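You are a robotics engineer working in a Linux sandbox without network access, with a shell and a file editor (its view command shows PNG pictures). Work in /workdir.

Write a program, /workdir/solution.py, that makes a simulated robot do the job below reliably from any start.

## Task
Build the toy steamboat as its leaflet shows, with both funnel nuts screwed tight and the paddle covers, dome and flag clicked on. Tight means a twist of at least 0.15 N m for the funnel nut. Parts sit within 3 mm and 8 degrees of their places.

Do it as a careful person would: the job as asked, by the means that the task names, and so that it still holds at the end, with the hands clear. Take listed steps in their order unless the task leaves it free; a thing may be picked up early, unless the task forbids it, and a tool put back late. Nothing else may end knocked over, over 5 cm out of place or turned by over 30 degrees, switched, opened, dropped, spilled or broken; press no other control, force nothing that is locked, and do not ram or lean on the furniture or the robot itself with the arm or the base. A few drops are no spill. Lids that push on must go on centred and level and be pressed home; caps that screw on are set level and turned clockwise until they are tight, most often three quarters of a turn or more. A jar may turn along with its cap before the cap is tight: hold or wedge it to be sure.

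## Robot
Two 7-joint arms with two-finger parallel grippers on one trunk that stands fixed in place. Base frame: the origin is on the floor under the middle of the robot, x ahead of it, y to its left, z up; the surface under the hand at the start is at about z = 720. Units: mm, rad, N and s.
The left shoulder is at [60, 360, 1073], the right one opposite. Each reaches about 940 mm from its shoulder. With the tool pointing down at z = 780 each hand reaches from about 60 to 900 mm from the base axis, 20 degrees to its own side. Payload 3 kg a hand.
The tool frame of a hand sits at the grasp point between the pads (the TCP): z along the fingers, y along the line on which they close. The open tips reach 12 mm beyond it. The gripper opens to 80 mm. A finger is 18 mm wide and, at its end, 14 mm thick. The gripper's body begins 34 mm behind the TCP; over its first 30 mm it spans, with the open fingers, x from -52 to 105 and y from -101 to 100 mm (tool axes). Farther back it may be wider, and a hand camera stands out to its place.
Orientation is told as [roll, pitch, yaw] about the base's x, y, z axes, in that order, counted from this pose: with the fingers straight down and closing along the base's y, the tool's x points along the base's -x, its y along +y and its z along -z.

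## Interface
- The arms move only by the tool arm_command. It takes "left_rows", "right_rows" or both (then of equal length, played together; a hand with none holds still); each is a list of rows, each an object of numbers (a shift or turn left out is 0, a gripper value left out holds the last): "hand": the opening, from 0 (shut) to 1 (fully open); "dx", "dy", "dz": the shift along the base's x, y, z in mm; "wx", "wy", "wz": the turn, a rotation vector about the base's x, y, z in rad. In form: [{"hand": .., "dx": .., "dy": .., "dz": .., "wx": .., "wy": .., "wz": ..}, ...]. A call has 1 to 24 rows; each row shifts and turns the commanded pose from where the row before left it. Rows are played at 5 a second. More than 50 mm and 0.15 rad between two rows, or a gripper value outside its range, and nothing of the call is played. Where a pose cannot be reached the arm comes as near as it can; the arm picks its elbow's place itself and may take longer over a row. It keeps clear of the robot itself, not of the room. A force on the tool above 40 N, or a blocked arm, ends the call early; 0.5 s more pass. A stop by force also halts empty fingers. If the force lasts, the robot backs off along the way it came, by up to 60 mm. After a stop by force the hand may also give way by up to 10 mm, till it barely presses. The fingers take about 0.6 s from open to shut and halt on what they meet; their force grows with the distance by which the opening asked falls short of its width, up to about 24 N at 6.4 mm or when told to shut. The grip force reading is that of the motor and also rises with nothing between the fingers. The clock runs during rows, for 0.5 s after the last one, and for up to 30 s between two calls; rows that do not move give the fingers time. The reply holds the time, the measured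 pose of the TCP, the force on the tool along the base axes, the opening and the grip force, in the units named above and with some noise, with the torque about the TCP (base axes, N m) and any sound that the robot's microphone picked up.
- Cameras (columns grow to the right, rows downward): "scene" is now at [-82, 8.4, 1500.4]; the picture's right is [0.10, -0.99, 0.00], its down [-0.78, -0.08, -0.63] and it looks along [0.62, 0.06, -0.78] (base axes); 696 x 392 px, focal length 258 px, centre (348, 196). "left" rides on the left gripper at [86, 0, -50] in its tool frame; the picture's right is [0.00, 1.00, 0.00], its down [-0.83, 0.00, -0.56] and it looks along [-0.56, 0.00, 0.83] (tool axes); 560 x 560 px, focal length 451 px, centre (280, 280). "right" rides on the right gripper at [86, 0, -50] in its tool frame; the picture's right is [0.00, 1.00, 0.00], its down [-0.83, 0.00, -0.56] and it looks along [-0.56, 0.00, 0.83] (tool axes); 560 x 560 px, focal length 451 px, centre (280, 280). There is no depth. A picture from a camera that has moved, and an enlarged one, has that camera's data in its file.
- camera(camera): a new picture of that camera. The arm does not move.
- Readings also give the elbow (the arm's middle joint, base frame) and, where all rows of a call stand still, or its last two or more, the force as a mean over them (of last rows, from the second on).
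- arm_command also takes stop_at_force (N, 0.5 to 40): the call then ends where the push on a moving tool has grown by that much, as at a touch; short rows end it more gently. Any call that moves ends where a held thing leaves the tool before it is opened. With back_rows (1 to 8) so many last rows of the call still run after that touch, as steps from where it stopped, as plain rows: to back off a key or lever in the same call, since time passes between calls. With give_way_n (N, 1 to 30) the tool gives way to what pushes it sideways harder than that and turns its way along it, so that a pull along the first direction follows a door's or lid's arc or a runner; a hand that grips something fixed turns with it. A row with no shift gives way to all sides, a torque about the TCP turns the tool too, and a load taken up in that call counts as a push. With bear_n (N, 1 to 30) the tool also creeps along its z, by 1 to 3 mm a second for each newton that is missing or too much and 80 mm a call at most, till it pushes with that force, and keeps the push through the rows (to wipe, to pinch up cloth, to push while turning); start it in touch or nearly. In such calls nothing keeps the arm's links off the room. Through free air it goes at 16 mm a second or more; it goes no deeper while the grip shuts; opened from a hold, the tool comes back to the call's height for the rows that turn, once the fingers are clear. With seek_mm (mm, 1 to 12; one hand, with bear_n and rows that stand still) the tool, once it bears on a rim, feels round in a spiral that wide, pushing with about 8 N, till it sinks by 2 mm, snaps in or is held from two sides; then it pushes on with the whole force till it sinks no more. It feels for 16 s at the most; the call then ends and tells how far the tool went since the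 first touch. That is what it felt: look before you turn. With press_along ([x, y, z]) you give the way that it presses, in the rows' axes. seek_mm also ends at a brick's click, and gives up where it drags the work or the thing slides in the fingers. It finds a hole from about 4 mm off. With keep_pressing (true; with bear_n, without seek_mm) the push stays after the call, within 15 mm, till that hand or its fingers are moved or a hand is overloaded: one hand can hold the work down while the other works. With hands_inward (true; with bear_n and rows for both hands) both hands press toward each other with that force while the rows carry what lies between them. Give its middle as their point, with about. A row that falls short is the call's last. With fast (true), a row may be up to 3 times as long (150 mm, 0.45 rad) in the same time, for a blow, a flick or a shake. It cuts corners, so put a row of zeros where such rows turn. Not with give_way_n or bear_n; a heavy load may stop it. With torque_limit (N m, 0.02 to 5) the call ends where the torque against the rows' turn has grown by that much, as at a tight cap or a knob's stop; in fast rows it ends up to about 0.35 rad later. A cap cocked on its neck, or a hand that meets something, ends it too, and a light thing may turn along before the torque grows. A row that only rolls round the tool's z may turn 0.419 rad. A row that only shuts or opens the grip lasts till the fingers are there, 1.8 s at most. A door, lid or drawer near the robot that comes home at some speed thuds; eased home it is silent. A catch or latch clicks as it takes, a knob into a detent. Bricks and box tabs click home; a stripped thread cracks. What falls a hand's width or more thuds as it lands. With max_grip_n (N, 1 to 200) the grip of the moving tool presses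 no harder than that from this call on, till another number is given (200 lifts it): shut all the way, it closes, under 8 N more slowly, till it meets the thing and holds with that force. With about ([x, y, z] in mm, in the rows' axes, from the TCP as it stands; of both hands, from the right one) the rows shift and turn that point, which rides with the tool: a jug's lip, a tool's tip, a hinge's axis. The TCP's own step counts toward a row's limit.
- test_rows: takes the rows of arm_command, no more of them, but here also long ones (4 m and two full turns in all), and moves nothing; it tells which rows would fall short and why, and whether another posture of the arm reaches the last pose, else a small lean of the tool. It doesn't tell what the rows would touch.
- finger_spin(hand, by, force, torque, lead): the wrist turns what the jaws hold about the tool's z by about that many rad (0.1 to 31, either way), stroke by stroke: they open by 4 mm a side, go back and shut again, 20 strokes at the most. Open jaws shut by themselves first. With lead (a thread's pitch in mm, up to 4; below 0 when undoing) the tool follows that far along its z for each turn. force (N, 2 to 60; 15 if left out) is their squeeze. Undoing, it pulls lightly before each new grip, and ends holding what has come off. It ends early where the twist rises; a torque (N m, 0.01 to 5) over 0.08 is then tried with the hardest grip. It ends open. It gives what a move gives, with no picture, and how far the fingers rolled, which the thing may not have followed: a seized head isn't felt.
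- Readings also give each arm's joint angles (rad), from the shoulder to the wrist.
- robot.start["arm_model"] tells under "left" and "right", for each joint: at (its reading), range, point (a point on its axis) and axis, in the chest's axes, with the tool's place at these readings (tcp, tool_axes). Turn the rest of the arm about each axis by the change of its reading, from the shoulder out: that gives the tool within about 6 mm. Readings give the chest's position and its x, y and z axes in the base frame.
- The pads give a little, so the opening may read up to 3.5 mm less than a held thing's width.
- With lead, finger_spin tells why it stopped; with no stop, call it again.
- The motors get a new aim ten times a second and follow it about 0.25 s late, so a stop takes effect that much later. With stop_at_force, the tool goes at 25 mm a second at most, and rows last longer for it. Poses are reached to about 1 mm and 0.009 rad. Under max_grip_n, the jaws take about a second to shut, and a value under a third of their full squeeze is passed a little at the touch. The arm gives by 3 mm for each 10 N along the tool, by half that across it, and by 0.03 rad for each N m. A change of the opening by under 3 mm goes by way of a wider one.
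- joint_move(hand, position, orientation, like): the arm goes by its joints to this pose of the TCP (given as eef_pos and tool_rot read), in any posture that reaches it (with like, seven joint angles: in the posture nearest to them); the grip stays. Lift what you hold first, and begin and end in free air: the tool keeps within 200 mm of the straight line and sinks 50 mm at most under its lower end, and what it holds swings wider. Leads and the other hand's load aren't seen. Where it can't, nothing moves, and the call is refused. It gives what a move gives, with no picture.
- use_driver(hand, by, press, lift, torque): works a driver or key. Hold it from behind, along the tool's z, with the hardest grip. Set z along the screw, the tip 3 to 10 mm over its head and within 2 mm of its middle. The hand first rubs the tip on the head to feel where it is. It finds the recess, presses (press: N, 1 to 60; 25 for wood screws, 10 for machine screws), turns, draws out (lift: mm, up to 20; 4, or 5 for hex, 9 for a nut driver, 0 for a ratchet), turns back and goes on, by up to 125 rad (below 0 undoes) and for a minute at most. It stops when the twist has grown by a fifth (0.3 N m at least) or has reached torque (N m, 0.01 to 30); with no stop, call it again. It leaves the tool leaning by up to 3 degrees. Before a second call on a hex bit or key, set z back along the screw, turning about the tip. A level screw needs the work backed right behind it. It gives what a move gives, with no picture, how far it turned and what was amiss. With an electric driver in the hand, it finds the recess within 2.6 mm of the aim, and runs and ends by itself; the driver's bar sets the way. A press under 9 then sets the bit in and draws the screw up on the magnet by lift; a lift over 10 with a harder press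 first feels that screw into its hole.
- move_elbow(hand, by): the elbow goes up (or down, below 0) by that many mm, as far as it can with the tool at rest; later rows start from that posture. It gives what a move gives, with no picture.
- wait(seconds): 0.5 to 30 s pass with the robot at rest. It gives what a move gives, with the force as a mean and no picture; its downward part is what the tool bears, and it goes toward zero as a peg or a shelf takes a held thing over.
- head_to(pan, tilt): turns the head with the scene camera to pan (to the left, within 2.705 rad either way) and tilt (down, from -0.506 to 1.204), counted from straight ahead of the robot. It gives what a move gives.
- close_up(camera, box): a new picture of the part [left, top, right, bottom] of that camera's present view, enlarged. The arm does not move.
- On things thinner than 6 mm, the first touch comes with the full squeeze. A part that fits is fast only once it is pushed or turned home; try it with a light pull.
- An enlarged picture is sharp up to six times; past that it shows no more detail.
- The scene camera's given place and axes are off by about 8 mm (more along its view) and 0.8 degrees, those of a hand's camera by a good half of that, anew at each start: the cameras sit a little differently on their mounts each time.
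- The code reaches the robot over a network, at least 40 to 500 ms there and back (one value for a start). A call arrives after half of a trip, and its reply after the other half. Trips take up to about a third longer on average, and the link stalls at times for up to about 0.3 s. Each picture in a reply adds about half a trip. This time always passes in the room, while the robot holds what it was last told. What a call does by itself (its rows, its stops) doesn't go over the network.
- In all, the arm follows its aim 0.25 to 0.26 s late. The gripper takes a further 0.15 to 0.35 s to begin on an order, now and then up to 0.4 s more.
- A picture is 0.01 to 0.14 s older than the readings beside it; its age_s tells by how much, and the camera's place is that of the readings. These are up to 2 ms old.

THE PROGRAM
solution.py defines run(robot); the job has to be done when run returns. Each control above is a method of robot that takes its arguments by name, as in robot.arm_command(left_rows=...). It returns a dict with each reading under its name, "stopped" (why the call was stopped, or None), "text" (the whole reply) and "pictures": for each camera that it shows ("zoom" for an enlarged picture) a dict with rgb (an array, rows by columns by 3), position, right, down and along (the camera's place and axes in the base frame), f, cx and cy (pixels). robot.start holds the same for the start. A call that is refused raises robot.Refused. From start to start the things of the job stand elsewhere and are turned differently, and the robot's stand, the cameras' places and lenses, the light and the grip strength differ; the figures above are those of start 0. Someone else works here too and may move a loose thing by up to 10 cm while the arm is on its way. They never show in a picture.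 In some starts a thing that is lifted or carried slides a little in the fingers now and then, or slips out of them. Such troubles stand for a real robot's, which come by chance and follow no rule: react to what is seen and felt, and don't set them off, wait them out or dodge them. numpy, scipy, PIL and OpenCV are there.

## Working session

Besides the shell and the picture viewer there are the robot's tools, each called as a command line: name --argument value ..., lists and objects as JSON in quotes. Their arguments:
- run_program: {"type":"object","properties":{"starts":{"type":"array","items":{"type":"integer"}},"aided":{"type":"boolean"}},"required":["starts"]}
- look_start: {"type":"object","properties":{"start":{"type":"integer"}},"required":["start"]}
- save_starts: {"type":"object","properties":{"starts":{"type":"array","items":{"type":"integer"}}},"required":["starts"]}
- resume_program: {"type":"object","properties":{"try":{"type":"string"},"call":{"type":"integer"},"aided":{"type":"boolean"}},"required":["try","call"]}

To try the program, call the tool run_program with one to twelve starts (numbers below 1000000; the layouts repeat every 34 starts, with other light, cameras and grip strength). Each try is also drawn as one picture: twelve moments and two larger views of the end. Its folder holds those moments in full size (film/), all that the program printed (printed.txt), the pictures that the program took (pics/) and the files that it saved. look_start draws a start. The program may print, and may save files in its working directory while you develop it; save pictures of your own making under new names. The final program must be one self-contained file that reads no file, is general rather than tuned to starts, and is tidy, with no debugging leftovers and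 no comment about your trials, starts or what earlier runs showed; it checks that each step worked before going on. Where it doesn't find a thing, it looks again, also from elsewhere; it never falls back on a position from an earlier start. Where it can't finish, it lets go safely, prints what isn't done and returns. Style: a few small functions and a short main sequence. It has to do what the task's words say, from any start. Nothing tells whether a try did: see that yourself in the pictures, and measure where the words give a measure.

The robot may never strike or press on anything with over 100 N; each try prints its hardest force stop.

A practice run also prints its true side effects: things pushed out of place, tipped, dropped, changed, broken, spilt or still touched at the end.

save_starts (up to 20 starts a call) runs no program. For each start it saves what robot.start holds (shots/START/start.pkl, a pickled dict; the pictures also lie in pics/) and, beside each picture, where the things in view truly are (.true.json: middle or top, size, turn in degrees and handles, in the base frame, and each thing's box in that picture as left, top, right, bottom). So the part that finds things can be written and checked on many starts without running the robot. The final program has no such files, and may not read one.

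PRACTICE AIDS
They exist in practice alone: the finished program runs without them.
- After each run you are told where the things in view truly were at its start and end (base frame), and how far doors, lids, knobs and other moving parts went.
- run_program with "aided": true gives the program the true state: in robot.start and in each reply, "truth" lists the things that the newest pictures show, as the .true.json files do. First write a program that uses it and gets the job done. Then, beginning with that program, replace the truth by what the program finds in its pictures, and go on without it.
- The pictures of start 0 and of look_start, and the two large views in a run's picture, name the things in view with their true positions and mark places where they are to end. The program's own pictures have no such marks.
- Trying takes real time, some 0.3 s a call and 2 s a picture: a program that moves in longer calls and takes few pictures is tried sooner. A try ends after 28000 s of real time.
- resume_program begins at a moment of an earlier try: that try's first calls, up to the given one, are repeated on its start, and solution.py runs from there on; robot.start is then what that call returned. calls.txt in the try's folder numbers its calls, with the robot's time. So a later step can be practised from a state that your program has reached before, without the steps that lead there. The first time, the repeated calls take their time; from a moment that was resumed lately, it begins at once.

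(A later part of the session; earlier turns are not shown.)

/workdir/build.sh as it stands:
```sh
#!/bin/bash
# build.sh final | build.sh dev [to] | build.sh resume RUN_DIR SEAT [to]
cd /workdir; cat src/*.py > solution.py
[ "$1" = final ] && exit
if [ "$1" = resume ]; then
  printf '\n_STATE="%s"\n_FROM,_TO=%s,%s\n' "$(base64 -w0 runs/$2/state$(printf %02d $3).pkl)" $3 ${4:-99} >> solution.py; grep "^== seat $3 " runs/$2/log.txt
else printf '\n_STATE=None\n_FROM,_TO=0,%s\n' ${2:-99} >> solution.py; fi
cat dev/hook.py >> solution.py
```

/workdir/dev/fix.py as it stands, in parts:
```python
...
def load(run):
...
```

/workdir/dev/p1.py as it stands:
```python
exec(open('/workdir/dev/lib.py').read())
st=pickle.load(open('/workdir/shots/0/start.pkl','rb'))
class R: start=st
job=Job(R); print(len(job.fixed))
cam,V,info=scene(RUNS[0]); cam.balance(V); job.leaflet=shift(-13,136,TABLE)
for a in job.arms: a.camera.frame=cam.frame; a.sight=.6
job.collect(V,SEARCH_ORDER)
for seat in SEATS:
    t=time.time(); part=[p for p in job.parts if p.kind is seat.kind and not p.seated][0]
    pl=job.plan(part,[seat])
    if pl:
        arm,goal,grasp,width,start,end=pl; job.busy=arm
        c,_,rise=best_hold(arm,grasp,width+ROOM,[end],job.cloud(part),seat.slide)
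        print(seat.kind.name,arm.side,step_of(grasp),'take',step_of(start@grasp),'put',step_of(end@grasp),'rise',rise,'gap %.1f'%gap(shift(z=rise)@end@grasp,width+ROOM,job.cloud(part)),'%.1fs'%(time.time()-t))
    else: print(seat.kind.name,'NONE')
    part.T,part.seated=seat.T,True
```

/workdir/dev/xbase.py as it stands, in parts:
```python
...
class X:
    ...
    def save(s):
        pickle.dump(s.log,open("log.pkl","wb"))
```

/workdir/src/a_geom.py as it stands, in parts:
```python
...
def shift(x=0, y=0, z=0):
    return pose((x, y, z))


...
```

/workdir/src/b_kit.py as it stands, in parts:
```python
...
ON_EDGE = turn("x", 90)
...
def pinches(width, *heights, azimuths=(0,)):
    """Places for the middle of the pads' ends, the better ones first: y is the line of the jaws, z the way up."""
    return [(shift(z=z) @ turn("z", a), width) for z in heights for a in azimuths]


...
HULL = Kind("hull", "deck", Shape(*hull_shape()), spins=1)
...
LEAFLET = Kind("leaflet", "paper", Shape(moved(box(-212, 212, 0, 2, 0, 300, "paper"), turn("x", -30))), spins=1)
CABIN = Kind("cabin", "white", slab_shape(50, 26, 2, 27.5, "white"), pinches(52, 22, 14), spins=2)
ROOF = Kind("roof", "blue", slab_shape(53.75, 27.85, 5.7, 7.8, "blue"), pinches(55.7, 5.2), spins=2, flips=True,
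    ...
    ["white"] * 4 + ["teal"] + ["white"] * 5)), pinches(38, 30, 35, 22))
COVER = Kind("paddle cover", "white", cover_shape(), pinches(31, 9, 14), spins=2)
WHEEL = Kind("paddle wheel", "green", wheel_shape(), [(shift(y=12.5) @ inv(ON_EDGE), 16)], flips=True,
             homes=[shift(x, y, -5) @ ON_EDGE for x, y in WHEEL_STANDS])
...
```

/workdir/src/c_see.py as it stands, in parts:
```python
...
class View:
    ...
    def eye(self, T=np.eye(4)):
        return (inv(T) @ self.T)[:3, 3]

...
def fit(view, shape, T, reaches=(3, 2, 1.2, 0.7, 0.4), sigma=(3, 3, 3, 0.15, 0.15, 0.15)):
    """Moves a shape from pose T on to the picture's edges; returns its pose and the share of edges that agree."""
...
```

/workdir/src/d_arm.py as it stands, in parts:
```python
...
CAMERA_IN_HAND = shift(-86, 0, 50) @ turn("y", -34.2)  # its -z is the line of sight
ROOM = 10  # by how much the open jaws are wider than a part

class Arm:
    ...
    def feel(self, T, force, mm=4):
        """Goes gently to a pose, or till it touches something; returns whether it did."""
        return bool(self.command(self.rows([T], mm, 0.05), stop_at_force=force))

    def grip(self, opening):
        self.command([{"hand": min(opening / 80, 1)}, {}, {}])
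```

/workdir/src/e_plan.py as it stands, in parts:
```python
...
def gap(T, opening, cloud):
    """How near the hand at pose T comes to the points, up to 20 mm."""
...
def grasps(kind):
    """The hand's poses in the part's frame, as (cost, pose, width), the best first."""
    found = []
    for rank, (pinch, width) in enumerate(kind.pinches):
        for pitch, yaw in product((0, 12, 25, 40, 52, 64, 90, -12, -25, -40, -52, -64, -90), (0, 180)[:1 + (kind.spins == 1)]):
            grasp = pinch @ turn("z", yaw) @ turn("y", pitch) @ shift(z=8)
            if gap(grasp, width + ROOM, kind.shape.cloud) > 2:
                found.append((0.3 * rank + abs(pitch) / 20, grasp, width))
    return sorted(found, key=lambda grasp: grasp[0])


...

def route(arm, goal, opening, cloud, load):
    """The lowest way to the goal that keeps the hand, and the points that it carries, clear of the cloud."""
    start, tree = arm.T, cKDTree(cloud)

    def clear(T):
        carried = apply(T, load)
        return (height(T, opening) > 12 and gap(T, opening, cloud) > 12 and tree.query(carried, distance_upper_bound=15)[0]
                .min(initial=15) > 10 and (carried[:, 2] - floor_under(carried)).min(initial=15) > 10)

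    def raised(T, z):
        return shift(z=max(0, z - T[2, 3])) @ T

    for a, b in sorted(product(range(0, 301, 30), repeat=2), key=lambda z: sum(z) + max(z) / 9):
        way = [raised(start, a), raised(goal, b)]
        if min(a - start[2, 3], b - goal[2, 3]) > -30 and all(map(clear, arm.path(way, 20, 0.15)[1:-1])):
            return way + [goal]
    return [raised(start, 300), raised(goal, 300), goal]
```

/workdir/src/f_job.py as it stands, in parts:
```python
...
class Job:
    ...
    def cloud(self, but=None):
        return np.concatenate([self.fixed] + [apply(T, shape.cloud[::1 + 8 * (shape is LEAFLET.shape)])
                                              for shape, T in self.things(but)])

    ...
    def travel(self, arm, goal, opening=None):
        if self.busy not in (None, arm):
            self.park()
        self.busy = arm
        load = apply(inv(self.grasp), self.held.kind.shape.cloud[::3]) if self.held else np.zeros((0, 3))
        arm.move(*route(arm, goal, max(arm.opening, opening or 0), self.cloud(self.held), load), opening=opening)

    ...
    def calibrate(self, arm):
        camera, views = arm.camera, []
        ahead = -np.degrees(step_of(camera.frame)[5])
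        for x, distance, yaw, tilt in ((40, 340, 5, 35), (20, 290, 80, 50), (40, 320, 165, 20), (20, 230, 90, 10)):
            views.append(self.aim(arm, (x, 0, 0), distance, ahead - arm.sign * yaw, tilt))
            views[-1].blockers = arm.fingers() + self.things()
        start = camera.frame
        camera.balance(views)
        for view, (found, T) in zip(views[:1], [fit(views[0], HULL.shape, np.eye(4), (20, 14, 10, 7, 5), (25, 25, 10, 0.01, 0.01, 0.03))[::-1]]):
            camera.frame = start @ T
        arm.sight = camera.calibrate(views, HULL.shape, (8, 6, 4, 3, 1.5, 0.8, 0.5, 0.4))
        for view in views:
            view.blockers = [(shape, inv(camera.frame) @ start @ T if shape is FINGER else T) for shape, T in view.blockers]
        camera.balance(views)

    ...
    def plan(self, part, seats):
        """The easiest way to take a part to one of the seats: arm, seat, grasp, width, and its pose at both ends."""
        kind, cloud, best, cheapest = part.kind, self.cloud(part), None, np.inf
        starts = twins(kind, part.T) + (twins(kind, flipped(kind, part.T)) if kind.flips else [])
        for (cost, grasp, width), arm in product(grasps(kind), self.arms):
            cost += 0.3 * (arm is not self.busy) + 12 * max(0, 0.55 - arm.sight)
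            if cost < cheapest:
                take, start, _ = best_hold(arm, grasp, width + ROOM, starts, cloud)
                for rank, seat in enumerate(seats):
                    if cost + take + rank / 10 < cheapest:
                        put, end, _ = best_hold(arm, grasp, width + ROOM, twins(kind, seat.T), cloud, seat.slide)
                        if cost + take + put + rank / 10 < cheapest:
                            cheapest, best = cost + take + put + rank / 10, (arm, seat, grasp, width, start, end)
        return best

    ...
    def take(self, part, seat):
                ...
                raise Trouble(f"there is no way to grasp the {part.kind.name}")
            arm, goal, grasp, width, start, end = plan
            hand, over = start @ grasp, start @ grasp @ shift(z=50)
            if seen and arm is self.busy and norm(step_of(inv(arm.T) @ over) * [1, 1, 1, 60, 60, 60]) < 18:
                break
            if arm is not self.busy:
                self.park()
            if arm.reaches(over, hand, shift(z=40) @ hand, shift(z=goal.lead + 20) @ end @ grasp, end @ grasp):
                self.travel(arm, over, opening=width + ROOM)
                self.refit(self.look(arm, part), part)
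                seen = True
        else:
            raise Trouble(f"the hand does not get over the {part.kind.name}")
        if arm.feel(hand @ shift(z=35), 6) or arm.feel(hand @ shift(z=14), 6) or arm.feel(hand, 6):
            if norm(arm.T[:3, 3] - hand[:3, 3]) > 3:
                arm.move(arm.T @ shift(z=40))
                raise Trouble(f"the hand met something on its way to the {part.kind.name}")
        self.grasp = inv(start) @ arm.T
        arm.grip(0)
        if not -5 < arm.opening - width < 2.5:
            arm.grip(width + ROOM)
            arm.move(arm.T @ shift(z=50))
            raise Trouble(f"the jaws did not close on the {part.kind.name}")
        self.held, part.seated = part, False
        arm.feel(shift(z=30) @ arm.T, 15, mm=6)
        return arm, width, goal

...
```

View /workdir/m.png

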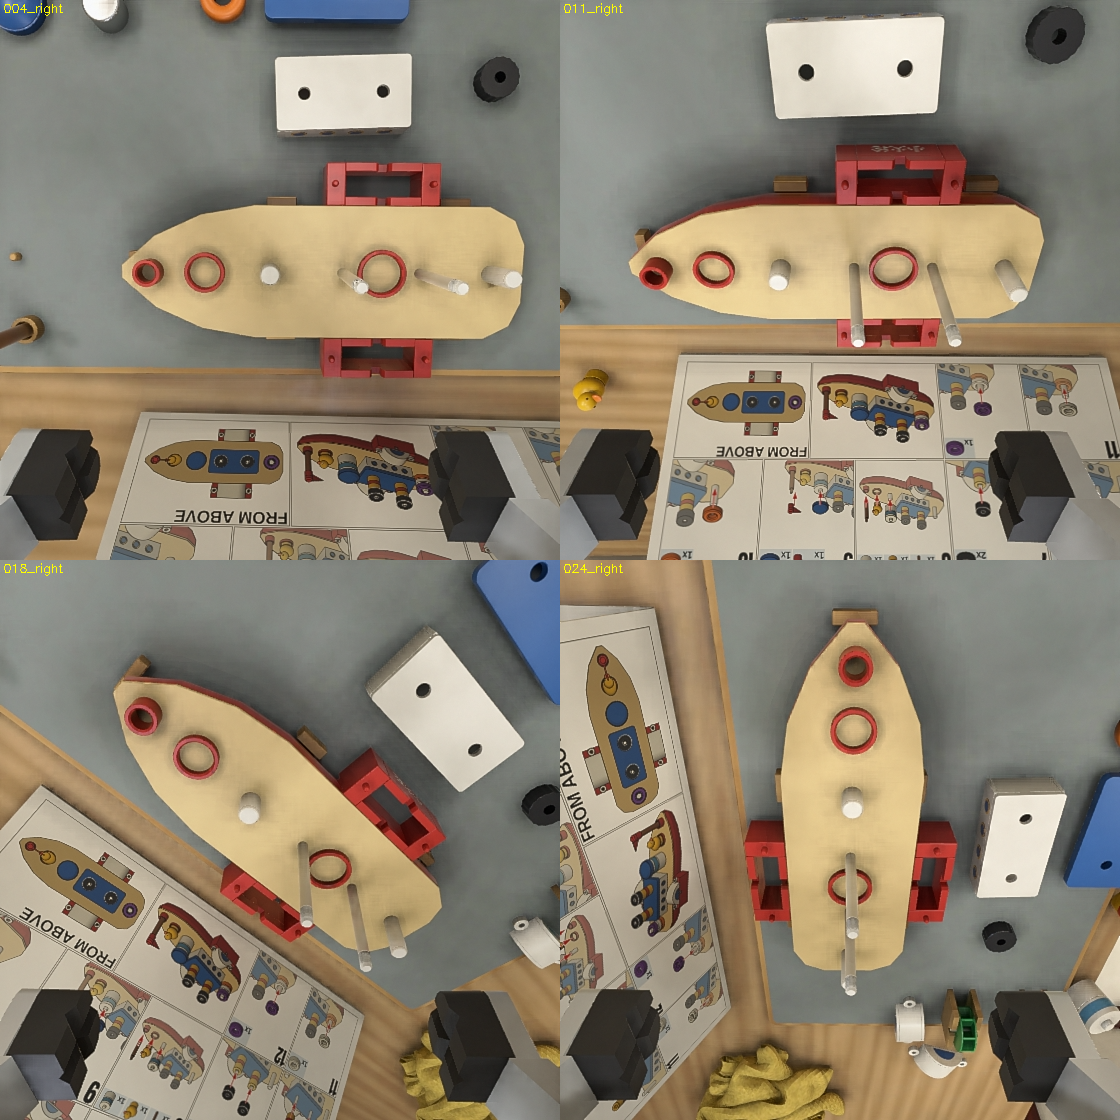

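```bash
cd /workdir && python - <<'E'
import re
def sub(f,a,b,n=1):
    s=open(f).read(); assert a in s,(f,a); open(f,'w').write(s.replace(a,b) if n==0 else s.replace(a,b,n))
sub('src/d_arm.py','ROOM = 10  # by how much the open jaws are wider than a part','ROOM = 5  # by how much the open jaws are wider than a part, at least')
sub('src/b_kit.py','pinches(31, 9, 14)','pinches(31, 9, 14, 18)')
sub('src/b_kit.py','pinches(52, 22, 14), spins=2)','pinches(52, 22, 14, 25) +\n             [(shift(x, 0, 23), 52) for x in (-15, 15, -30, 30)], spins=2)')
sub('src/b_kit.py','shift(y=12.5) @ inv(ON_EDGE)','shift(y=13.5) @ inv(ON_EDGE)')
sub('src/e_plan.py','if gap(grasp, width + ROOM, kind.shape.cloud) > 2:','if gap(grasp, width + ROOM + 2, kind.shape.cloud) > 2:')
sub('src/e_plan.py','''def route(''','''def jaws(T, width, cloud):
    """How wide to open round a part: as wide as there is room for."""
    enough = min(gap(T, width + ROOM, cloud), 4)
    return next(width + more for more in (16, 12, 8, ROOM) if gap(T, width + more, cloud) >= enough)


def route(''')
sub('src/f_job.py','''                    if cost + take + rank / 10 < cheapest:''','''                    if cost + take + rank / 10 < cheapest and (seat.fastening != "screw" or grasp[2, 2] > 0.999):''')
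sub('src/f_job.py','''self.travel(arm, over, opening=width + ROOM)''','''self.travel(arm, over, opening=jaws(hand, width, self.cloud(part)))''')
sub('src/f_job.py','''        if arm.feel(hand @ shift(z=35), 6) or''','''        if abs(arm.opening - (opening := jaws(hand, width, self.cloud(part)))) > 2:
            arm.grip(opening)
        if arm.feel(hand @ shift(z=35), 6) or''')
sub('src/f_job.py','''        arm.grip(width + ROOM)
        self.held, part.T = None, end''','''        arm.grip(min(jaws(arm.T, width, cloud), width + 8))
        self.held, part.T = None, end''')
sub('src/f_job.py','''        for view, (found, T) in zip(views[:1], [fit(views[0], HULL.shape, np.eye(4), (20, 14, 10, 7, 5), (25, 25, 10, 0.01, 0.01, 0.03))[::-1]]):
            camera.frame = start @ T
''','''        camera.frame = start @ fit(views[0], HULL.shape, np.eye(4), (20, 14, 10, 7, 5), (25, 25, 10, 0.01, 0.01, 0.03))[0]
''')
E
sed -i 's/^job.collect(V,SEARCH_ORDER)/job.parts=[Part([k for k in SEARCH_ORDER if k.name==n][0],T) for n,T in pickle.load(open("\/tmp\/parts0.pkl","rb"))]/' dev/p1.py; OMP_NUM_THREADS=1 python dev/p1.py
```

```text
4941
ballast left [ 0.   0.  28.5  0.   0.   0. ] take [ 208.94 -198.32   -6.48   -0.     -0.      0.  ] put [ 0.    0.   28.5   0.    0.    0.26] rise 12 gap 3.0 16.0s
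paddle wheel left [ 0.   21.5   0.   -1.57  0.    0.  ] take [-210.45 -129.02   14.78    0.02    0.      0.02] put [ 0.  66.  15.7  0.   0.  -0. ] rise 0 gap 3.7 0.7s
paddle wheel left [ 0.   21.5   0.   -1.57  0.    0.  ] take [-210.81 -209.08   14.63    0.02    0.      0.01] put [  0.  -66.   15.7   0.    0.   -0. ] rise 0 gap 3.7 0.8s
paddle cover NONE
paddle cover left [ 0.  0. 17.  0.  0.  0.] take [-330.22 -123.27  -26.87    0.     -0.      1.18] put [  0. -66.  17.   0.   0.   0.] rise 0 gap 5.1 0.1s
cabin left [15.  0. 31.  0.  0.  0.] take [  45.22 -133.45   -3.93    0.     -0.      0.03] put [15.  0. 31.  0.  0.  0.] rise 20 gap 3.5 3.1s
roof left [ 0.   0.  13.2  0.   0.   0. ] take [  35.03 -218.29  -14.01    0.01   -0.     -0.  ] put [ 0.   0.  40.7  0.   0.   0. ] rise 1 gap 4.2 0.1s
funnel left [ 0.  0. 28.  0.  0.  0.] take [-360.25 -235.37  -15.92    0.01   -0.      1.05] put [-29.     0.    63.3    0.     0.     0.26] rise 0 gap 10.5 0.4s
funnel left [ 0.  0. 28.  0.  0.  0.] take [ -55.01 -268.32  -15.97    0.      0.      1.57] put [29.    0.   63.3   0.    0.    0.26] rise 0 gap 10.5 0.9s
funnel nut left [ 0.   0.  14.5  0.   0.   0. ] take [ -90.7  -150.15  -20.46    0.      0.      0.26] put [-29.     0.    83.1    0.     0.     0.26] rise 0 gap 5.9 0.4s
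funnel nut NONE
wheelhouse right [ 0.  0. 43.  0.  0.  0.] take [-188.26 -275.42    2.63    0.17    0.3    -2.03] put [83.    0.   43.    0.    0.    2.88] rise 0 gap 4.9 3.8s
duck right [ 0.    0.   26.    0.    0.    3.14] take [289.46 163.77 -17.99  -0.    -0.     0.29] put [132.     0.    26.     0.     0.     3.14] rise 0 gap 8.5 0.2s
mast right [ 0.  0. 56.  0.  0.  0.] take [286.13  51.98  20.98  -0.     0.     2.62] put [173.     0.    56.     0.     0.     3.14] rise 0 gap 18.6 0.2s
dome right [ 0.   0.  13.8  0.   0.   0. ] take [ 279.94 -205.98  -20.8     0.     -0.02    2.36] put [83.    0.   55.8   0.    0.    2.88] rise 0 gap 4.8 0.5s
flag right [ 0.    0.   16.    0.    0.    3.14] take [ 378.51 -228.97  -27.99    0.      0.     -1.87] put [173.     0.    82.     0.     0.     3.14] rise 0 gap 6.0 0.2s
orange lifebuoy left [ 0.   0.  13.5  0.   0.   0. ] take [ 121.09 -209.19  -21.51    0.01    0.     -1.31] put [-82.     0.    13.5    0.     0.     2.62] rise 1 gap 2.5 5.6s
white lifebuoy right [ 0.   0.  13.5  0.   0.   0. ] take [ 436.42 -187.92  -28.46    0.09   -0.14    1.59] put [-82.     0.    24.5    0.     0.     2.62] rise 0 gap 3.4 8.5s
purple lifebuoy right [ 0.   0.  13.5  0.   0.   0. ] take [401.76 -62.75 -30.49  -0.    -0.01   2.36] put [-82.     0.    35.5    0.     0.     2.62] rise 0 gap 4.0 1.1s
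```

```bash
cd /workdir && ./build.sh dev 3
```

```text
(no output)
```

run_program --starts '[0]'

```text
start 0: the program ran to its end; ended at 142 s after 64 calls; force stops 0; side effects: boat wheel1 is still touched; picture: runs/011_start0/film.png
truly, at the start (base frame, mm): ballast weight middle [431.0, -114.0, 740.0], turned -81.0 degrees; steamboat cabin middle [495.0, 65.0, 743.0], turned -88.0 degrees; cabin roof middle [411.0, 60.0, 741.0], turned -90.0 degrees; steamboat funnel middle [361.0, 150.0, 737.0], turned 162.0 degrees; paddle wheel middle [500.0, 306.0, 759.0], turned -90.0 degrees; steamboat funnel middle [394.0, 456.0, 737.0], turned 0.0 degrees; paddle wheel middle [420.0, 306.0, 759.0], turned -90.0 degrees; steamboat wheelhouse middle [359.0, 284.0, 748.0], turned -77.0 degrees; steamboat mast middle [680.0, -190.0, 768.0], turned -90.0 degrees; orange lifebuoy middle [420.0, -26.0, 734.0], turned 83.0 degrees; white lifebuoy middle [445.0, -342.0, 725.0], turned -175.0 degrees; purple lifebuoy middle [566.0, -305.0, 725.0], turned 128.0 degrees; duck captain middle [790.0, -192.0, 741.0], turned 107.0 degrees; funnel nut middle [479.0, 186.0, 736.0], turned -76.0 degrees; paddle cover middle [554.0, 333.0, 741.0], turned -86.0 degrees; funnel nut middle [374.0, -126.0, 733.0], turned -131.0 degrees
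truly, at the end (base frame, mm): ballast weight middle [629.0, 95.0, 776.0], turned -58.0 degrees; steamboat cabin middle [495.0, 65.0, 743.0], turned -88.0 degrees; cabin roof middle [411.0, 60.0, 741.0], turned -90.0 degrees; steamboat funnel middle [361.0, 150.0, 737.0], turned 162.0 degrees; paddle wheel middle [500.0, 306.0, 759.0], turned -90.0 degrees; steamboat funnel middle [394.0, 456.0, 737.0], turned 0.0 degrees; paddle wheel middle [692.0, 95.0, 813.0], turned -90.0 degrees; steamboat wheelhouse middle [359.0, 284.0, 748.0], turned -77.0 degrees; steamboat mast middle [680.0, -190.0, 768.0], turned -90.0 degrees; orange lifebuoy middle [420.0, -26.0, 734.0], turned 83.0 degrees; white lifebuoy middle [445.0, -342.0, 725.0], turned -175.0 degrees; purple lifebuoy middle [566.0, -305.0, 725.0], turned 128.0 degrees; duck captain middle [790.0, -192.0, 741.0], turned 107.0 degrees; funnel nut middle [479.0, 186.0, 736.0], turned -76.0 degrees; paddle cover middle [554.0, 333.0, 741.0], turned -86.0 degrees; funnel nut middle [374.0, -126.0, 733.0], turned -131.0 degrees
Traceback (most recent call last):
  File "solution.py", line 1195, in run
    _run(_Spy(robot))
    ~~~~^^^^^^^^^^^^^
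  File "solution.py", line 1095, in run
    job.place(seat)
    ~~~~~~~~~^^^^^^
  File "solution.py", line 1184, in _new_place
    return _place(self, seat)
  File "solution.py", line 1082, in place
    self.put(arm, width, goal)
    ~~~~~~~~^^^^^^^^^^^^^^^^^^
  File "solution.py", line 1051, in put
    raise Trouble(f"the {part.kind.name} sits askew in the fingers")
<run_path>.Trouble: the paddle wheel sits askew in the fingers
```

```bash
cd /workdir; cat runs/011_start0/log.txt; cat > dev/ov.sh <<'E'
#!/bin/bash
# ov.sh RUN [from [to]] -> m.png of overlays
cd /workdir; f=$(ls runs/$1/o*.jpg | awk -v a=${2:-0} -v b=${3:-999} 'NR>a && NR<=b+1'); python - $f <<'P'
import sys,cv2,numpy as np
ims=[cv2.imread(f) for f in sys.argv[1:]]; c=min(6,len(ims)); h,w=ims[0].shape[:2]
M=np.zeros((-(-len(ims)//c)*h,c*w,3),np.uint8)
for k,i in enumerate(ims): M[k//c*h:k//c*h+h,k%c*w:k%c*w+w]=i
cv2.imwrite('m.png',M)
P
E
chmod +x dev/ov.sh; dev/ov.sh 011_start0; tail -5 runs/011_start0/calls.txt
```

```text
   #1 3s r 13 [599.9 -220.8 316.3 | 0.0 -0.2 110.0] F[ 0.1 -0.4 -1.2] o80.2   
   #2 6s l 10 [-600.3 -219.1 314.7 | 0.0 -0.3 70.1] F[-0.1  0.3  0.2] o79.8   
survey: cabin [  30. -133.  -35.] t0; roof [  35. -218.  -27.] t0; wheelhouse [-189. -263.  -39.] t16; paddle cover [-331. -123.  -44.] t0; paddle cover [-238.  -74.  -35.] t0; paddle wheel [-211. -209.   -6.] t90; paddle wheel [-211. -129.   -6.] t90; dome [ 280. -205.  -35.] t1; funnel [-361. -235.  -44.] t0; funnel [ -55. -268.  -44.] t0; duck [289. 164. -44.] t0; funnel nut [ -91. -150.  -35.] t0; funnel nut [ 224. -253.  -37.] t29; mast [286.  52. -35.] t0; orange lifebuoy [ 121. -209.  -35.] t0; white lifebuoy [ 437. -186.  -42.] t8; purple lifebuoy [402. -63. -44.] t0; flag [ 379. -229.  -44.] t0; ballast [ 209. -198.  -35.]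 t0
   #14 35s r 18 [48.7 -109.1 229.7 | 0.7 -0.3 95.0] F[ 0.2 -0.4 -0.1] o80.2   {'left_mean force': [-0.03, -0.07, 0.26], 'right_mean force': [0.07, 0.75, 0.41]}
   #16 39s r 15 [145.1 -20.6 161.2 | 23.7 -2.2 168.2] F[-0.1  0.2 -0.3] o80.2   {'left_mean force': [0.07, 0.07, -0.04], 'right_mean force': [0.51, -0.26, -0.06]}
   #18 43s r 17 [48.4 37.3 231.1 | 13.2 10.2 -104.4] F[-0.2 -0.2  0.6] o80.2   {'left_mean force': [-0.12, -0.2, 0.31], 'right_mean force': [0.57, -0.31, 0.3]}
   #20 47s r 16 [2.7 -1.0 145.8 | -37.7 0.2 176.0] F[ 0.2  0.9 -0.9] o80.2   {'left_mean force': [-0.07, 0.02, 0.08], 'right_mean force': [-0.03, 0.21, 0.12]}
calib right 0.65 [629.3 95.8 763.9 | 0.0 0.1 -90.1] [3.6 -3.2 -6.7 | 0.1 0.0 -0.2] 0.9992 [1.12, 1.1, 1.18]
   #22 53s r 20 [696.4 -247.6 317.9 | 0.1 -0.2 110.2] F[-0.3  0.3  0.1] o80.2   {'left_mean force': [0.04, 0.0, -0.01], 'right_mean force': [-0.28, -0.79, 0.24]}
   #23 57s l 16 [31.3 -108.7 230.2 | 0.5 -0.2 84.8] F[ 0.3 -0.1  0.3] o79.8   {'left_mean force': [-0.11, -0.64, 0.03], 'right_mean force': [0.27, -0.12, -0.05]}
   #25 61s l 15 [-105.2 -21.8 161.9 | 1.4 -16.1 9.9] F[-0.6 -0.4 -0.4] o79.8   {'left_mean force': [0.24, 0.13, -0.52], 'right_mean force': [0.17, -0.05, -0.21]}
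   #27 65s l 17 [30.8 36.5 231.7 | 9.5 12.3 -74.6] F[0.  0.1 0.4] o79.8   {'left_mean force': [-0.25, -0.17, -0.17], 'right_mean force': [-0.19, 0.19, 0.14]}
   #29 69s l 16 [37.6 0.3 145.5 | -0.0 24.1 -0.2] F[ 0.2  1.2 -0.5] o79.8   {'left_mean force': [0.01, 0.06, 0.3], 'right_mean force': [-0.28, 0.32, -0.12]}
calib left 0.64 [626.2 96.3 762.6 | -0.1 -0.0 -89.7] [-0.2 3.5 7.9 | -0.1 0.1 -0.1] 1.0012 [0.88, 0.89, 0.96]
== seat 0 ballast after call 30 cpu 27
   #36 89s l 10 [209.4 -198.1 42.5 | -0.3 -0.2 -29.9] F[-0.1  0.1 -0.4] o43.1   {'left_mean force': [-0.59, -0.4, 0.16], 'right_mean force': [-0.08, -0.02, -0.02]}
 refit ballast [207.3 -197.4 -36.3 | 0.5 0.7 -5.0] moved 2.3 score 0.80 sup 0.55 img 0
   #38 106s l 4 [207.0 -198.1 28.8 | 0.4 1.0 -29.9] F[ 0.8  0.1 -0.1] o43.1 {'stop_at_force': 6}  
   #39 108s l 6 [208.7 -197.2 6.6 | 0.5 0.6 -29.9] F[-0.6 -0.7  0.5] o43.1 {'stop_at_force': 6}  
   #40 110s l 4 [207.1 -198.0 -8.1 | 0.4 0.7 -30.4] F[ 1.2  0.4 -0.5] o43.1 {'stop_at_force': 6}  
   #41 111s l 3 [207.0 -198.0 -7.9 | 0.4 0.7 -30.4] F[0.  0.1 0.4] o27.4   {'left_mean force': [0.22, -0.17, 0.53], 'right_mean force': [-0.04, 0.15, -0.07]}
   #42 113s l 5 part [206.7 -197.5 -5.7 | 0.3 0.8 -30.0] F[-0.4  0.1  0. ] o27.4 {'stop_at_force': 15}  
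   #43 117s l 11 part [-0.8 -0.8 34.8 | -0.1 0.1 -15.0] F[ 0.4 -0.1 -1.9] o27.4   
 in hand ballast slip [-0.4 -1.7 -0.0 | -0.3 -2.1 -3.7] sup 0.62 hull off [-0.1  0.1  0. ] 0.61 img 1
   #45 119s l 3 part [1.7 0.1 27.8 | 0.2 -0.0 -15.1] F[ 0.1 -0.2 -1.3] o27.4 {'stop_at_force': 6}  
   #46 121s l 3 part [-0.6 0.6 19.9 | -0.3 -0.1 -14.7] F[-0.5  0.  -1.1] o27.4 {'stop_at_force': 6}  
   #47 122s l 3 part [0.2 -1.0 13.9 | 0.1 0.0 -15.2] F[ 0.3 -0.5 -0.4] o27.4 {'stop_at_force': 6}  
   #48 123s l 3 part [0.0 -0.8 14.1 | 0.1 0.0 -15.1] F[-0.2 -0.3  0.2] o35.0   {'left_mean force': [-0.02, -0.19, -0.31], 'right_mean force': [-0.09, 0.08, -0.24]}
   #49 124s l 2 [2.6 -0.4 87.0 | 0.8 1.9 -11.7] F[0.5 0.1 0.9] o35.0   
 INSPECT ballast off [-1.6 1.0 1.0 | 2.3 1.1 0.5] sup 0.59 True img 2
== seat 1 paddle wheel after call 50 cpu 60
   #56 128s l 10 [-211.0 -209.7 64.6 | 0.5 0.1 0.8] F[-0.9 -0.1  0.3] o32.0   {'left_mean force': [-0.63, 0.78, 0.09], 'right_mean force': [-0.14, -0.16, -0.18]}
 refit paddle wheel [-211.8 -206.8 -5.6 | 89.9 0.7 -1.5] moved 2.0 score 0.37 sup 0.52 img 3
   #58 132s l 4 [-212.5 -205.6 51.2 | -0.2 0.2 -0.9] F[ 0.8  0.3 -0.3] o32.0 {'stop_at_force': 6}  
   #59 133s l 6 [-211.9 -207.4 30.1 | -0.2 -0.3 -0.3] F[ 0.2 -0.9 -0.6] o32.0 {'stop_at_force': 6}  
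   #60 135s l 4 [-212.2 -206.9 15.3 | -0.2 0.2 -0.4] F[-0.2  0.7 -0.5] o32.0 {'stop_at_force': 6}  
   #61 136s l 3 [-212.1 -206.6 15.4 | -0.2 0.2 -0.4] F[-0.2  0.6 -0.4] o15.5   {'left_mean force': [0.52, -0.12, 0.13], 'right_mean force': [-0.12, 0.16, 0.0]}
   #62 138s l 5 part [-211.8 -206.7 24.7 | 89.7 -0.3 -0.4] F[0.5 0.4 0.6] o15.5 {'stop_at_force': 15}  
   #63 142s l 12 part [1.1 65.8 48.8 | 90.1 -0.3 -0.1] F[-0.9  0.3  0.2] o15.5   
 in hand paddle wheel slip [-4.1 -1.4 0.1 | 1.3 -11.9 2.8] sup 0.44 hull off [ 0.  -0.5  0. ] 0.59 img 4
Traceback (most recent call last):
  File "solution.py", line 1195, in run
    _run(_Spy(robot))
    ~~~~^^^^^^^^^^^^^
  File "solution.py", line 1095, in run
    job.place(seat)
    ~~~~~~~~~^^^^^^
  File "solution.py", line 1184, in _new_place
    return _place(self, seat)
  File "solution.py", line 1082, in place
    self.put(arm, width, goal)
    ~~~~~~~~^^^^^^^^^^^^^^^^^^
  File "solution.py", line 1051, in put
    raise Trouble(f"the {part.kind.name} sits askew in the fingers")
<run_path>.Trouble: the paddle wheel sits askew in the fingers

end cpu 64
60 134.7 s arm_command
61 136.3 s arm_command
62 138.1 s arm_command
63 141.6 s arm_command
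64 141.7 s camera
```

View /workdir/m.png

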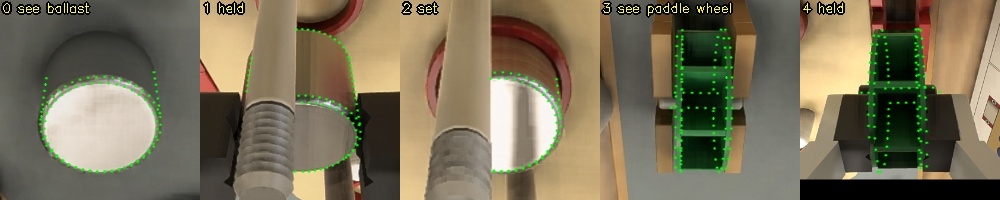

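```bash
cd /workdir && cat runs/009_start0/printed.txt | cut -c1-220 | head -120; tail -40 runs/009_start0/solution.py
```

```text
arrive [-0.1  0.4  0.3 -2.  -0.   4.2]
 wait [-0.4  0.3  0.3  0.   0.   0.2]
 wait [-0.3  0.3  0.3  0.   0.   0.2]
 corr [-0.1 -0.5 -0.5  0.   0.   0.2] vs cmd [-0.4  -0.2  -0.2   0.    0.    0.41]
 corr [-0.4  0.  -0.1  0.   0.   0.2] vs cmd [-0.8  -0.2  -0.3   0.    0.    0.61]
 corr [0.2 0.  0.5 0.  0.  0.2] vs cmd [-0.6  -0.2   0.2   0.    0.    0.81]
 corr [0.2 0.  0.7 0.  0.  0.2] vs cmd [-0.4  -0.2   0.9   0.    0.    1.02]
 down -2 [ 0.2  0.1  0.3 -2.  -0.   0.2] vs cmd [-0.4  -0.1   0.5  -2.    0.    1.02] 9.2 [0.6, -0.2, -0.5]
 down -3 [0.4 0.2 0.4 0.  0.  0.2] vs cmd [-0.2   0.    0.6   0.    0.    1.02] 10.2 [0.9, -0.3, -0.8]
 down -5 [ 0.4  0.3  0.3 -2.  -0.   0.2] vs cmd [-0.2   0.1   0.5  -2.    0.    1.02] 11.2 [0.9, -0.2, -0.9]
 down -10 [ 0.4  0.4  0.  -2.  -0.   0.2] vs cmd [-0.2   0.2   0.2  -2.    0.    1.02] 12.4 [0.2, 0.2, 0.1]
 down -20 [0.1 0.6 0.2 0.  0.  0.2] vs cmd [-0.5   0.4   0.4   0.    0.    1.02] 13.8 [0.0, 0.0, -0.7]
 down 20 [-0.2  0.3 -0.4  0.   0.   0.2] vs cmd [-0.8   0.1  -0.2   0.    0.    1.02] 15.2 [-1.1, 0.4, -0.1]
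 down -8 [-0.2  0.4  0.2 -2.  -0.   0.2] vs cmd [-0.8   0.2   0.4  -2.    0.    1.02] 16.6 [-0.1, 0.1, 0.0]
 corr [-0.1  0.5  0.4  0.   0.   0.2] vs cmd [-0.9   0.7   0.8  -2.   -0.    1.22]
 corr [ 0.1 -0.7 -0.9  0.   0.   0.2] vs cmd [-0.8   0.   -0.1  -2.   -0.    1.43]
 corr [1.  0.4 0.2 0.  0.  0.2] vs cmd [ 0.2   0.4   0.1  -2.   -0.    1.63]
arrive [ 0.4   0.6  -0.4   1.67  3.77  4.74]
 wait [ 0.2   0.9  -0.3   1.67  3.77  4.74]
 wait [ 0.2   0.9  -0.4   1.67  3.77  4.74]
 corr [-0.1  -0.1  -0.3   3.06 -5.63 -5.27] vs cmd [ 0.1   0.8  -0.7   4.72 -1.87 -0.52]
 corr [ 0.    0.    1.3  -6.89  1.23 -5.26] vs cmd [ 0.1   0.8   0.6  -2.17 -0.63 -5.81]
 corr [-0.1  -0.1  -0.8   2.31  1.63  4.74] vs cmd [ 0.    0.7  -0.2   0.15  1.03 -1.07]
 corr [-0.2   0.1  -0.8   2.31  1.63  4.74] vs cmd [-0.2   0.8  -1.    2.47  2.66  3.67]
 down -2 [-0.1  -1.1   0.4   2.31  1.63  3.74] vs cmd [-0.1  -0.4   0.2   2.47  2.66  2.67] 28.1 [0.2, 0.2, 0.8]
 down -3 [ 0.2  -1.2  -0.3   2.31  1.63  3.74] vs cmd [ 0.2  -0.5  -0.5   2.47  2.66  2.67] 29.0 [0.2, 0.4, -0.2]
 down -5 [ 0.1  -0.9   0.3   2.31  1.63  4.74] vs cmd [ 0.1  -0.2   0.1   2.47  2.66  3.67] 30.0 [0.1, -0.4, 0.2]
 down -10 [-0.2  -0.5   0.3   2.49  2.61  3.74] vs cmd [-0.2   0.2   0.1   2.64  3.64  2.67] 31.2 [0.2, -0.1, 0.7]
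 down -20 [ 0.   -0.2  -0.1   2.31  1.63  3.74] vs cmd [ 0.    0.5  -0.3   2.47  2.66  2.67] 32.6 [-0.5, 0.5, 0.2]
 down 20 [ 0.1  -0.6   0.4   2.31  1.63  3.74] vs cmd [0.1  0.1  0.2  2.47 2.66 2.67] 34.0 [0.1, -0.6, 0.2]
 down -8 [ 0.3  -0.4   0.    2.31  1.63  3.74] vs cmd [ 0.3   0.3  -0.2   2.47  2.66  2.67] 35.4 [-0.1, -0.4, 0.6]
 corr [-0.7  -0.1   0.   -6.89  1.23 -3.26] vs cmd [-0.4   0.2  -0.2  -4.41  3.89 -0.61]
 corr [ 0.1  -0.5   0.1   2.88 -6.61 -5.28] vs cmd [-0.3  -0.3  -0.1  -1.53 -2.72 -5.87]
 corr [0.3  0.8  0.4  2.31 1.63 3.74] vs cmd [-0.    0.5   0.3   0.76 -1.12 -2.12]
        R=Rot.from_euler("z",np.radians(yaw)).as_matrix()@Rot.from_euler("y",TILT-np.radians(tilt)).as_matrix()
        al=R@R0@np.array([-np.sin(TILT),0,np.cos(TILT)])
        p=np.array(t)-al*dist-R@R0@CAMP
        s.go(h,p,R); s.r=s.robot.wait(seconds=0.6)
        print(h,np.round(p),np.round(s.pose(h)[0]-p,1),np.round(Rot.from_matrix(s.pose(h)[1]@R.T).as_rotvec(),3))
    def snap(s,h,tag,box=None):
        r=s.robot.camera(camera=h) if box is None else s.robot.close_up(camera=h,box=box)
        p=r["pictures"][h if box is None else "zoom"]
        s.log.append(dict(tag=tag,hand=h,pic=p,r={k:v for k,v in s.r.items() if k!="pictures"}))
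        return p
    def zoom(s,h,tag,t,size):
        import numpy as np
        p,R=s.pose(h); T=R@R0
        al=T@np.array([-np.sin(TILT),0,np.cos(TILT)]); ri=T[:,1]; dn=np.cross(al,ri)
        d=np.array(t)-(p+T@CAMP); f=s.robot.start["pictures"][h]["f"]
        u,v=280+f*d@ri/(d@al),280+f*d@dn/(d@al); w=f*size/2/(d@al)
        return s.snap(h,tag,[max(0,u-w),max(0,v-w),min(560,u+w),min(560,v+w)])
    def save(s):
        pickle.dump(s.log,open("log.pkl","wb"))
def run(robot):
    np.set_printoptions(suppress=True,precision=2)
    x=X(robot)
    Z=lambda a:Rot.from_euler("z",a,degrees=True).as_matrix()
    h="right"
    cmd=list(x.pose(h))
    def err(p,R): 
        q,S=x.pose(h); return np.r_[q-p,Rot.from_matrix(S@R.T).as_rotvec()*1000]
    def step(d,w,n,**kw):
        cmd[0]=cmd[0]+d; cmd[1]=Rot.from_rotvec(w).as_matrix()@cmd[1]
        x.r=robot.arm_command(right_rows=[dict(zip(("dx","dy","dz","wx","wy","wz"),np.r_[d,w]/n))]*n,**kw)
    for P,R in ((np.array([560,0,960.]),Z(90)),(np.array([630,-60,960.]),Z(80))):
        step(P-cmd[0],Rot.from_matrix(R@cmd[1].T).as_rotvec(),12); print("arrive",err(P,R))
        for i in range(2):
            x.r=robot.wait(seconds=.5); print(" wait",err(P,R))
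        for i in range(4):
            e=err(P,R); step(-e[:3],-e[3:]/1000,1); print(" corr",err(P,R),"vs cmd",err(*cmd))
        for dz,n in ((-2,1),(-3,2),(-5,2),(-10,3),(-20,4),(20,1),(-8,4)):
            P=P+[0,0,dz]; step(np.array([0,0,dz]),np.zeros(3),n,stop_at_force=4); print(" down",dz,err(P,R),"vs cmd",err(*cmd),x.r["time_s"],x.r["right_force"])
        for i in range(3):
            e=err(P,R); step(-e[:3],-e[3:]/1000,1); print(" corr",err(P,R),"vs cmd",err(*cmd))
```

```bash
cd /workdir && python - <<'E'
import pickle
for k in range(12):
    s=pickle.load(open(f'shots/{k}/start.pkl','rb')); print(k,int(s['left_eef_pos'][0]*10)%4,s['right_eef_pos'])
E
cat > solution.py <<'E'
import numpy as np, pickle
def run(robot):
    r=robot.start; k=int(r['left_eef_pos'][0]*10)%4
    d=np.array([560,-50,930.])-r['right_eef_pos']
    r=robot.arm_command(right_rows=[dict(dx=d[0]/12,dy=d[1]/12,dz=d[2]/12,wz=1.3/12)]*12+[{}]*2)
    key,st=[("dx",.2),("dy",.2),("dz",.2),("wz",.001)][k]; c=0; L=[]
    for s in [1]*22+[-1]*22+[5,-5,5,5,-5,-5]:
        c+=s*st; r=robot.arm_command(right_rows=[{key:s*st}])
        L.append([c,*r['right_eef_pos'],*r['right_tool_rot'],*r['right_joint angles']])
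    np.save('sweep_%s.npy'%key,np.array(L))
E
```

```text
0 0 [521.2, -120.8, 1013.0]
1 3 [621.5, -283.6, 1031.5]
2 1 [561.6, -363.3, 1051.6]
3 2 [504.0, -240.3, 1020.5]
4 0 [574.7, -324.2, 988.7]
5 0 [523.8, -291.2, 1085.0]
6 0 [622.1, -228.9, 1081.1]
7 3 [534.1, -188.4, 1031.3]
8 3 [535.2, -124.6, 1034.6]
9 1 [577.9, -117.6, 1037.2]
10 3 [598.7, -187.9, 1015.4]
11 0 [521.0, -149.7, 1078.5]
```

run_program --starts '[0,1,2,3]'

```text
start 0: the program ran to its end; ended at 43 s after 51 calls; force stops 0; side effects: none; picture: runs/012_start0/film.png
truly, at the start (base frame, mm): ballast weight middle [431.0, -114.0, 740.0], turned -81.0 degrees; steamboat cabin middle [495.0, 65.0, 743.0], turned -88.0 degrees; cabin roof middle [411.0, 60.0, 741.0], turned -90.0 degrees; steamboat funnel middle [361.0, 150.0, 737.0], turned 162.0 degrees; paddle wheel middle [500.0, 306.0, 759.0], turned -90.0 degrees; steamboat funnel middle [394.0, 456.0, 737.0], turned 0.0 degrees; paddle wheel middle [420.0, 306.0, 759.0], turned -90.0 degrees; steamboat wheelhouse middle [359.0, 284.0, 748.0], turned -77.0 degrees; steamboat mast middle [680.0, -190.0, 768.0], turned -90.0 degrees; orange lifebuoy middle [420.0, -26.0, 734.0], turned 83.0 degrees; white lifebuoy middle [445.0, -342.0, 725.0], turned -175.0 degrees; purple lifebuoy middle [566.0, -305.0, 725.0], turned 128.0 degrees; duck captain middle [790.0, -192.0, 741.0], turned 107.0 degrees; funnel nut middle [479.0, 186.0, 736.0], turned -76.0 degrees; paddle cover middle [554.0, 333.0, 741.0], turned -86.0 degrees; funnel nut middle [374.0, -126.0, 733.0], turned -131.0 degrees
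truly, at the end (base frame, mm): ballast weight middle [431.0, -114.0, 740.0], turned -81.0 degrees; steamboat cabin middle [495.0, 65.0, 743.0], turned -88.0 degrees; cabin roof middle [411.0, 60.0, 741.0], turned -90.0 degrees; steamboat funnel middle [361.0, 150.0, 737.0], turned 162.0 degrees; paddle wheel middle [500.0, 306.0, 759.0], turned -90.0 degrees; steamboat funnel middle [394.0, 456.0, 737.0], turned 0.0 degrees; paddle wheel middle [420.0, 306.0, 759.0], turned -90.0 degrees; steamboat wheelhouse middle [359.0, 284.0, 748.0], turned -77.0 degrees; steamboat mast middle [680.0, -190.0, 768.0], turned -90.0 degrees; orange lifebuoy middle [420.0, -26.0, 734.0], turned 83.0 degrees; white lifebuoy middle [445.0, -342.0, 725.0], turned -175.0 degrees; purple lifebuoy middle [566.0, -305.0, 725.0], turned 128.0 degrees; duck captain middle [790.0, -192.0, 741.0], turned 107.0 degrees; funnel nut middle [479.0, 186.0, 736.0], turned -76.0 degrees; paddle cover middle [554.0, 333.0, 741.0], turned -86.0 degrees; funnel nut middle [374.0, -126.0, 733.0], turned -131.0 degrees

start 1: the program ran to its end; ended at 44 s after 51 calls; force stops 0; side effects: none; picture: runs/012_start1/film.png
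truly, at the start (base frame, mm): ballast weight middle [624.0, -136.0, 740.0], turned 21.0 degrees; steamboat cabin middle [445.0, 65.0, 743.0], turned -88.0 degrees; cabin roof middle [361.0, 60.0, 741.0], turned -90.0 degrees; steamboat funnel middle [413.0, 171.0, 746.0], turned -30.0 degrees; paddle wheel middle [450.0, 306.0, 759.0], turned -90.0 degrees; steamboat funnel middle [316.0, 191.0, 737.0], turned 13.0 degrees; paddle wheel middle [370.0, 306.0, 759.0], turned -90.0 degrees; steamboat wheelhouse middle [550.0, 404.0, 744.0], turned -83.0 degrees; steamboat mast middle [630.0, -190.0, 768.0], turned -90.0 degrees; orange lifebuoy middle [517.0, -236.0, 732.0], turned 67.0 degrees; white lifebuoy middle [448.0, -49.0, 734.0], turned -138.0 degrees; purple lifebuoy middle [399.0, -110.0, 734.0], turned 90.0 degrees; duck captain middle [693.0, -230.0, 741.0], turned 105.0 degrees; funnel nut middle [313.0, -93.0, 727.0], turned -161.0 degrees; paddle cover middle [540.0, 295.0, 741.0], turned -86.0 degrees; funnel nut middle [448.0, -315.0, 727.0], turned 44.0 degrees
truly, at the end (base frame, mm): ballast weight middle [624.0, -136.0, 740.0], turned 21.0 degrees; steamboat cabin middle [445.0, 65.0, 743.0], turned -88.0 degrees; cabin roof middle [361.0, 60.0, 741.0], turned -90.0 degrees; steamboat funnel middle [413.0, 171.0, 746.0], turned -30.0 degrees; paddle wheel middle [450.0, 306.0, 759.0], turned -90.0 degrees; steamboat funnel middle [316.0, 191.0, 737.0], turned 13.0 degrees; paddle wheel middle [370.0, 306.0, 759.0], turned -90.0 degrees; steamboat wheelhouse middle [550.0, 404.0, 744.0], turned -83.0 degrees; steamboat mast middle [630.0, -190.0, 768.0], turned -90.0 degrees; orange lifebuoy middle [517.0, -236.0, 732.0], turned 67.0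 degrees; white lifebuoy middle [448.0, -49.0, 734.0], turned -138.0 degrees; purple lifebuoy middle [399.0, -110.0, 734.0], turned 90.0 degrees; duck captain middle [693.0, -230.0, 741.0], turned 105.0 degrees; funnel nut middle [313.0, -93.0, 727.0], turned -161.0 degrees; paddle cover middle [540.0, 295.0, 741.0], turned -86.0 degrees; funnel nut middle [448.0, -315.0, 727.0], turned 44.0 degrees

start 2: the program ran to its end; ended at 43 s after 51 calls; force stops 0; side effects: none; picture: runs/012_start2/film.png
truly, at the start (base frame, mm): ballast weight middle [770.0, -241.0, 731.0], turned 48.0 degrees; steamboat cabin middle [417.0, 174.0, 743.0], turned 172.0 degrees; cabin roof middle [361.0, 10.0, 741.0], turned -90.0 degrees; steamboat funnel middle [307.0, -88.0, 737.0], turned 86.0 degrees; paddle wheel middle [450.0, 256.0, 759.0], turned -90.0 degrees; steamboat funnel middle [411.0, 334.0, 737.0], turned -3.0 degrees; paddle wheel middle [370.0, 256.0, 759.0], turned -90.0 degrees; steamboat wheelhouse middle [596.0, 283.0, 753.0], turned -7.0 degrees; steamboat mast middle [630.0, -240.0, 768.0], turned -90.0 degrees; orange lifebuoy middle [349.0, -150.0, 734.0], turned -138.0 degrees; white lifebuoy middle [443.0, -250.0, 734.0], turned -27.0 degrees; purple lifebuoy middle [552.0, -323.0, 725.0], turned 41.0 degrees; duck captain middle [440.0, -394.0, 741.0], turned -19.0 degrees; funnel nut middle [404.0, -81.0, 736.0], turned -78.0 degrees; paddle cover middle [513.0, 268.0, 741.0], turned 81.0 degrees; funnel nut middle [459.0, -190.0, 736.0], turned 91.0 degrees
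truly, at the end (base frame, mm): ballast weight middle [770.0, -241.0, 731.0], turned 48.0 degrees; steamboat cabin middle [417.0, 174.0, 743.0], turned 172.0 degrees; cabin roof middle [361.0, 10.0, 741.0], turned -90.0 degrees; steamboat funnel middle [307.0, -88.0, 737.0], turned 86.0 degrees; paddle wheel middle [450.0, 256.0, 759.0], turned -90.0 degrees; steamboat funnel middle [411.0, 334.0, 737.0], turned -3.0 degrees; paddle wheel middle [370.0, 256.0, 759.0], turned -90.0 degrees; steamboat wheelhouse middle [596.0, 283.0, 753.0], turned -7.0 degrees; steamboat mast middle [630.0, -240.0, 768.0], turned -90.0 degrees; orange lifebuoy middle [349.0, -150.0, 734.0], turned -138.0 degrees; white lifebuoy middle [443.0, -250.0, 734.0], turned -27.0 degrees; purple lifebuoy middle [552.0, -323.0, 725.0], turned 41.0 degrees; duck captain middle [440.0, -394.0, 741.0], turned -19.0 degrees; funnel nut middle [404.0, -81.0, 736.0], turned -78.0 degrees; paddle cover middle [513.0, 268.0, 741.0], turned 81.0 degrees; funnel nut middle [459.0, -190.0, 736.0], turned 91.0 degrees

start 3: the program ran to its end; ended at 60 s after 51 calls; force stops 0; side effects: none; picture: runs/012_start3/film.png
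truly, at the start (base frame, mm): ballast weight middle [474.0, -339.0, 731.0], turned 48.0 degrees; steamboat cabin middle [495.0, 65.0, 743.0], turned -88.0 degrees; cabin roof middle [411.0, 60.0, 741.0], turned -90.0 degrees; steamboat funnel middle [515.0, 201.0, 746.0], turned 39.0 degrees; paddle wheel middle [500.0, 306.0, 759.0], turned -90.0 degrees; steamboat funnel middle [472.0, 145.0, 746.0], turned -102.0 degrees; paddle wheel middle [420.0, 306.0, 759.0], turned -90.0 degrees; steamboat wheelhouse middle [549.0, 262.0, 753.0], turned 105.0 degrees; steamboat mast middle [680.0, -190.0, 768.0], turned -90.0 degrees; orange lifebuoy middle [510.0, -18.0, 734.0], turned 11.0 degrees; white lifebuoy middle [596.0, -316.0, 725.0], turned -81.0 degrees; purple lifebuoy middle [692.0, -145.0, 734.0], turned -25.0 degrees; duck captain middle [408.0, -214.0, 750.0], turned -174.0 degrees; funnel nut middle [390.0, -128.0, 736.0], turned -48.0 degrees; paddle cover middle [665.0, 264.0, 741.0], turned -40.0 degrees; funnel nut middle [483.0, -260.0, 727.0], turned -59.0 degrees
truly, at the end (base frame, mm): ballast weight middle [474.0, -339.0, 731.0], turned 48.0 degrees; steamboat cabin middle [495.0, 65.0, 743.0], turned -88.0 degrees; cabin roof middle [411.0, 60.0, 741.0], turned -90.0 degrees; steamboat funnel middle [515.0, 201.0, 746.0], turned 39.0 degrees; paddle wheel middle [500.0, 306.0, 759.0], turned -90.0 degrees; steamboat funnel middle [472.0, 145.0, 746.0], turned -102.0 degrees; paddle wheel middle [420.0, 306.0, 759.0], turned -90.0 degrees; steamboat wheelhouse middle [549.0, 262.0, 753.0], turned 105.0 degrees; steamboat mast middle [680.0, -190.0, 768.0], turned -90.0 degrees; orange lifebuoy middle [510.0, -18.0, 734.0], turned 11.0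 degrees; white lifebuoy middle [596.0, -316.0, 725.0], turned -81.0 degrees; purple lifebuoy middle [692.0, -145.0, 734.0], turned -25.0 degrees; duck captain middle [408.0, -214.0, 750.0], turned -174.0 degrees; funnel nut middle [390.0, -128.0, 736.0], turned -48.0 degrees; paddle cover middle [665.0, 264.0, 741.0], turned -40.0 degrees; funnel nut middle [483.0, -260.0, 727.0], turned -59.0 degrees
```

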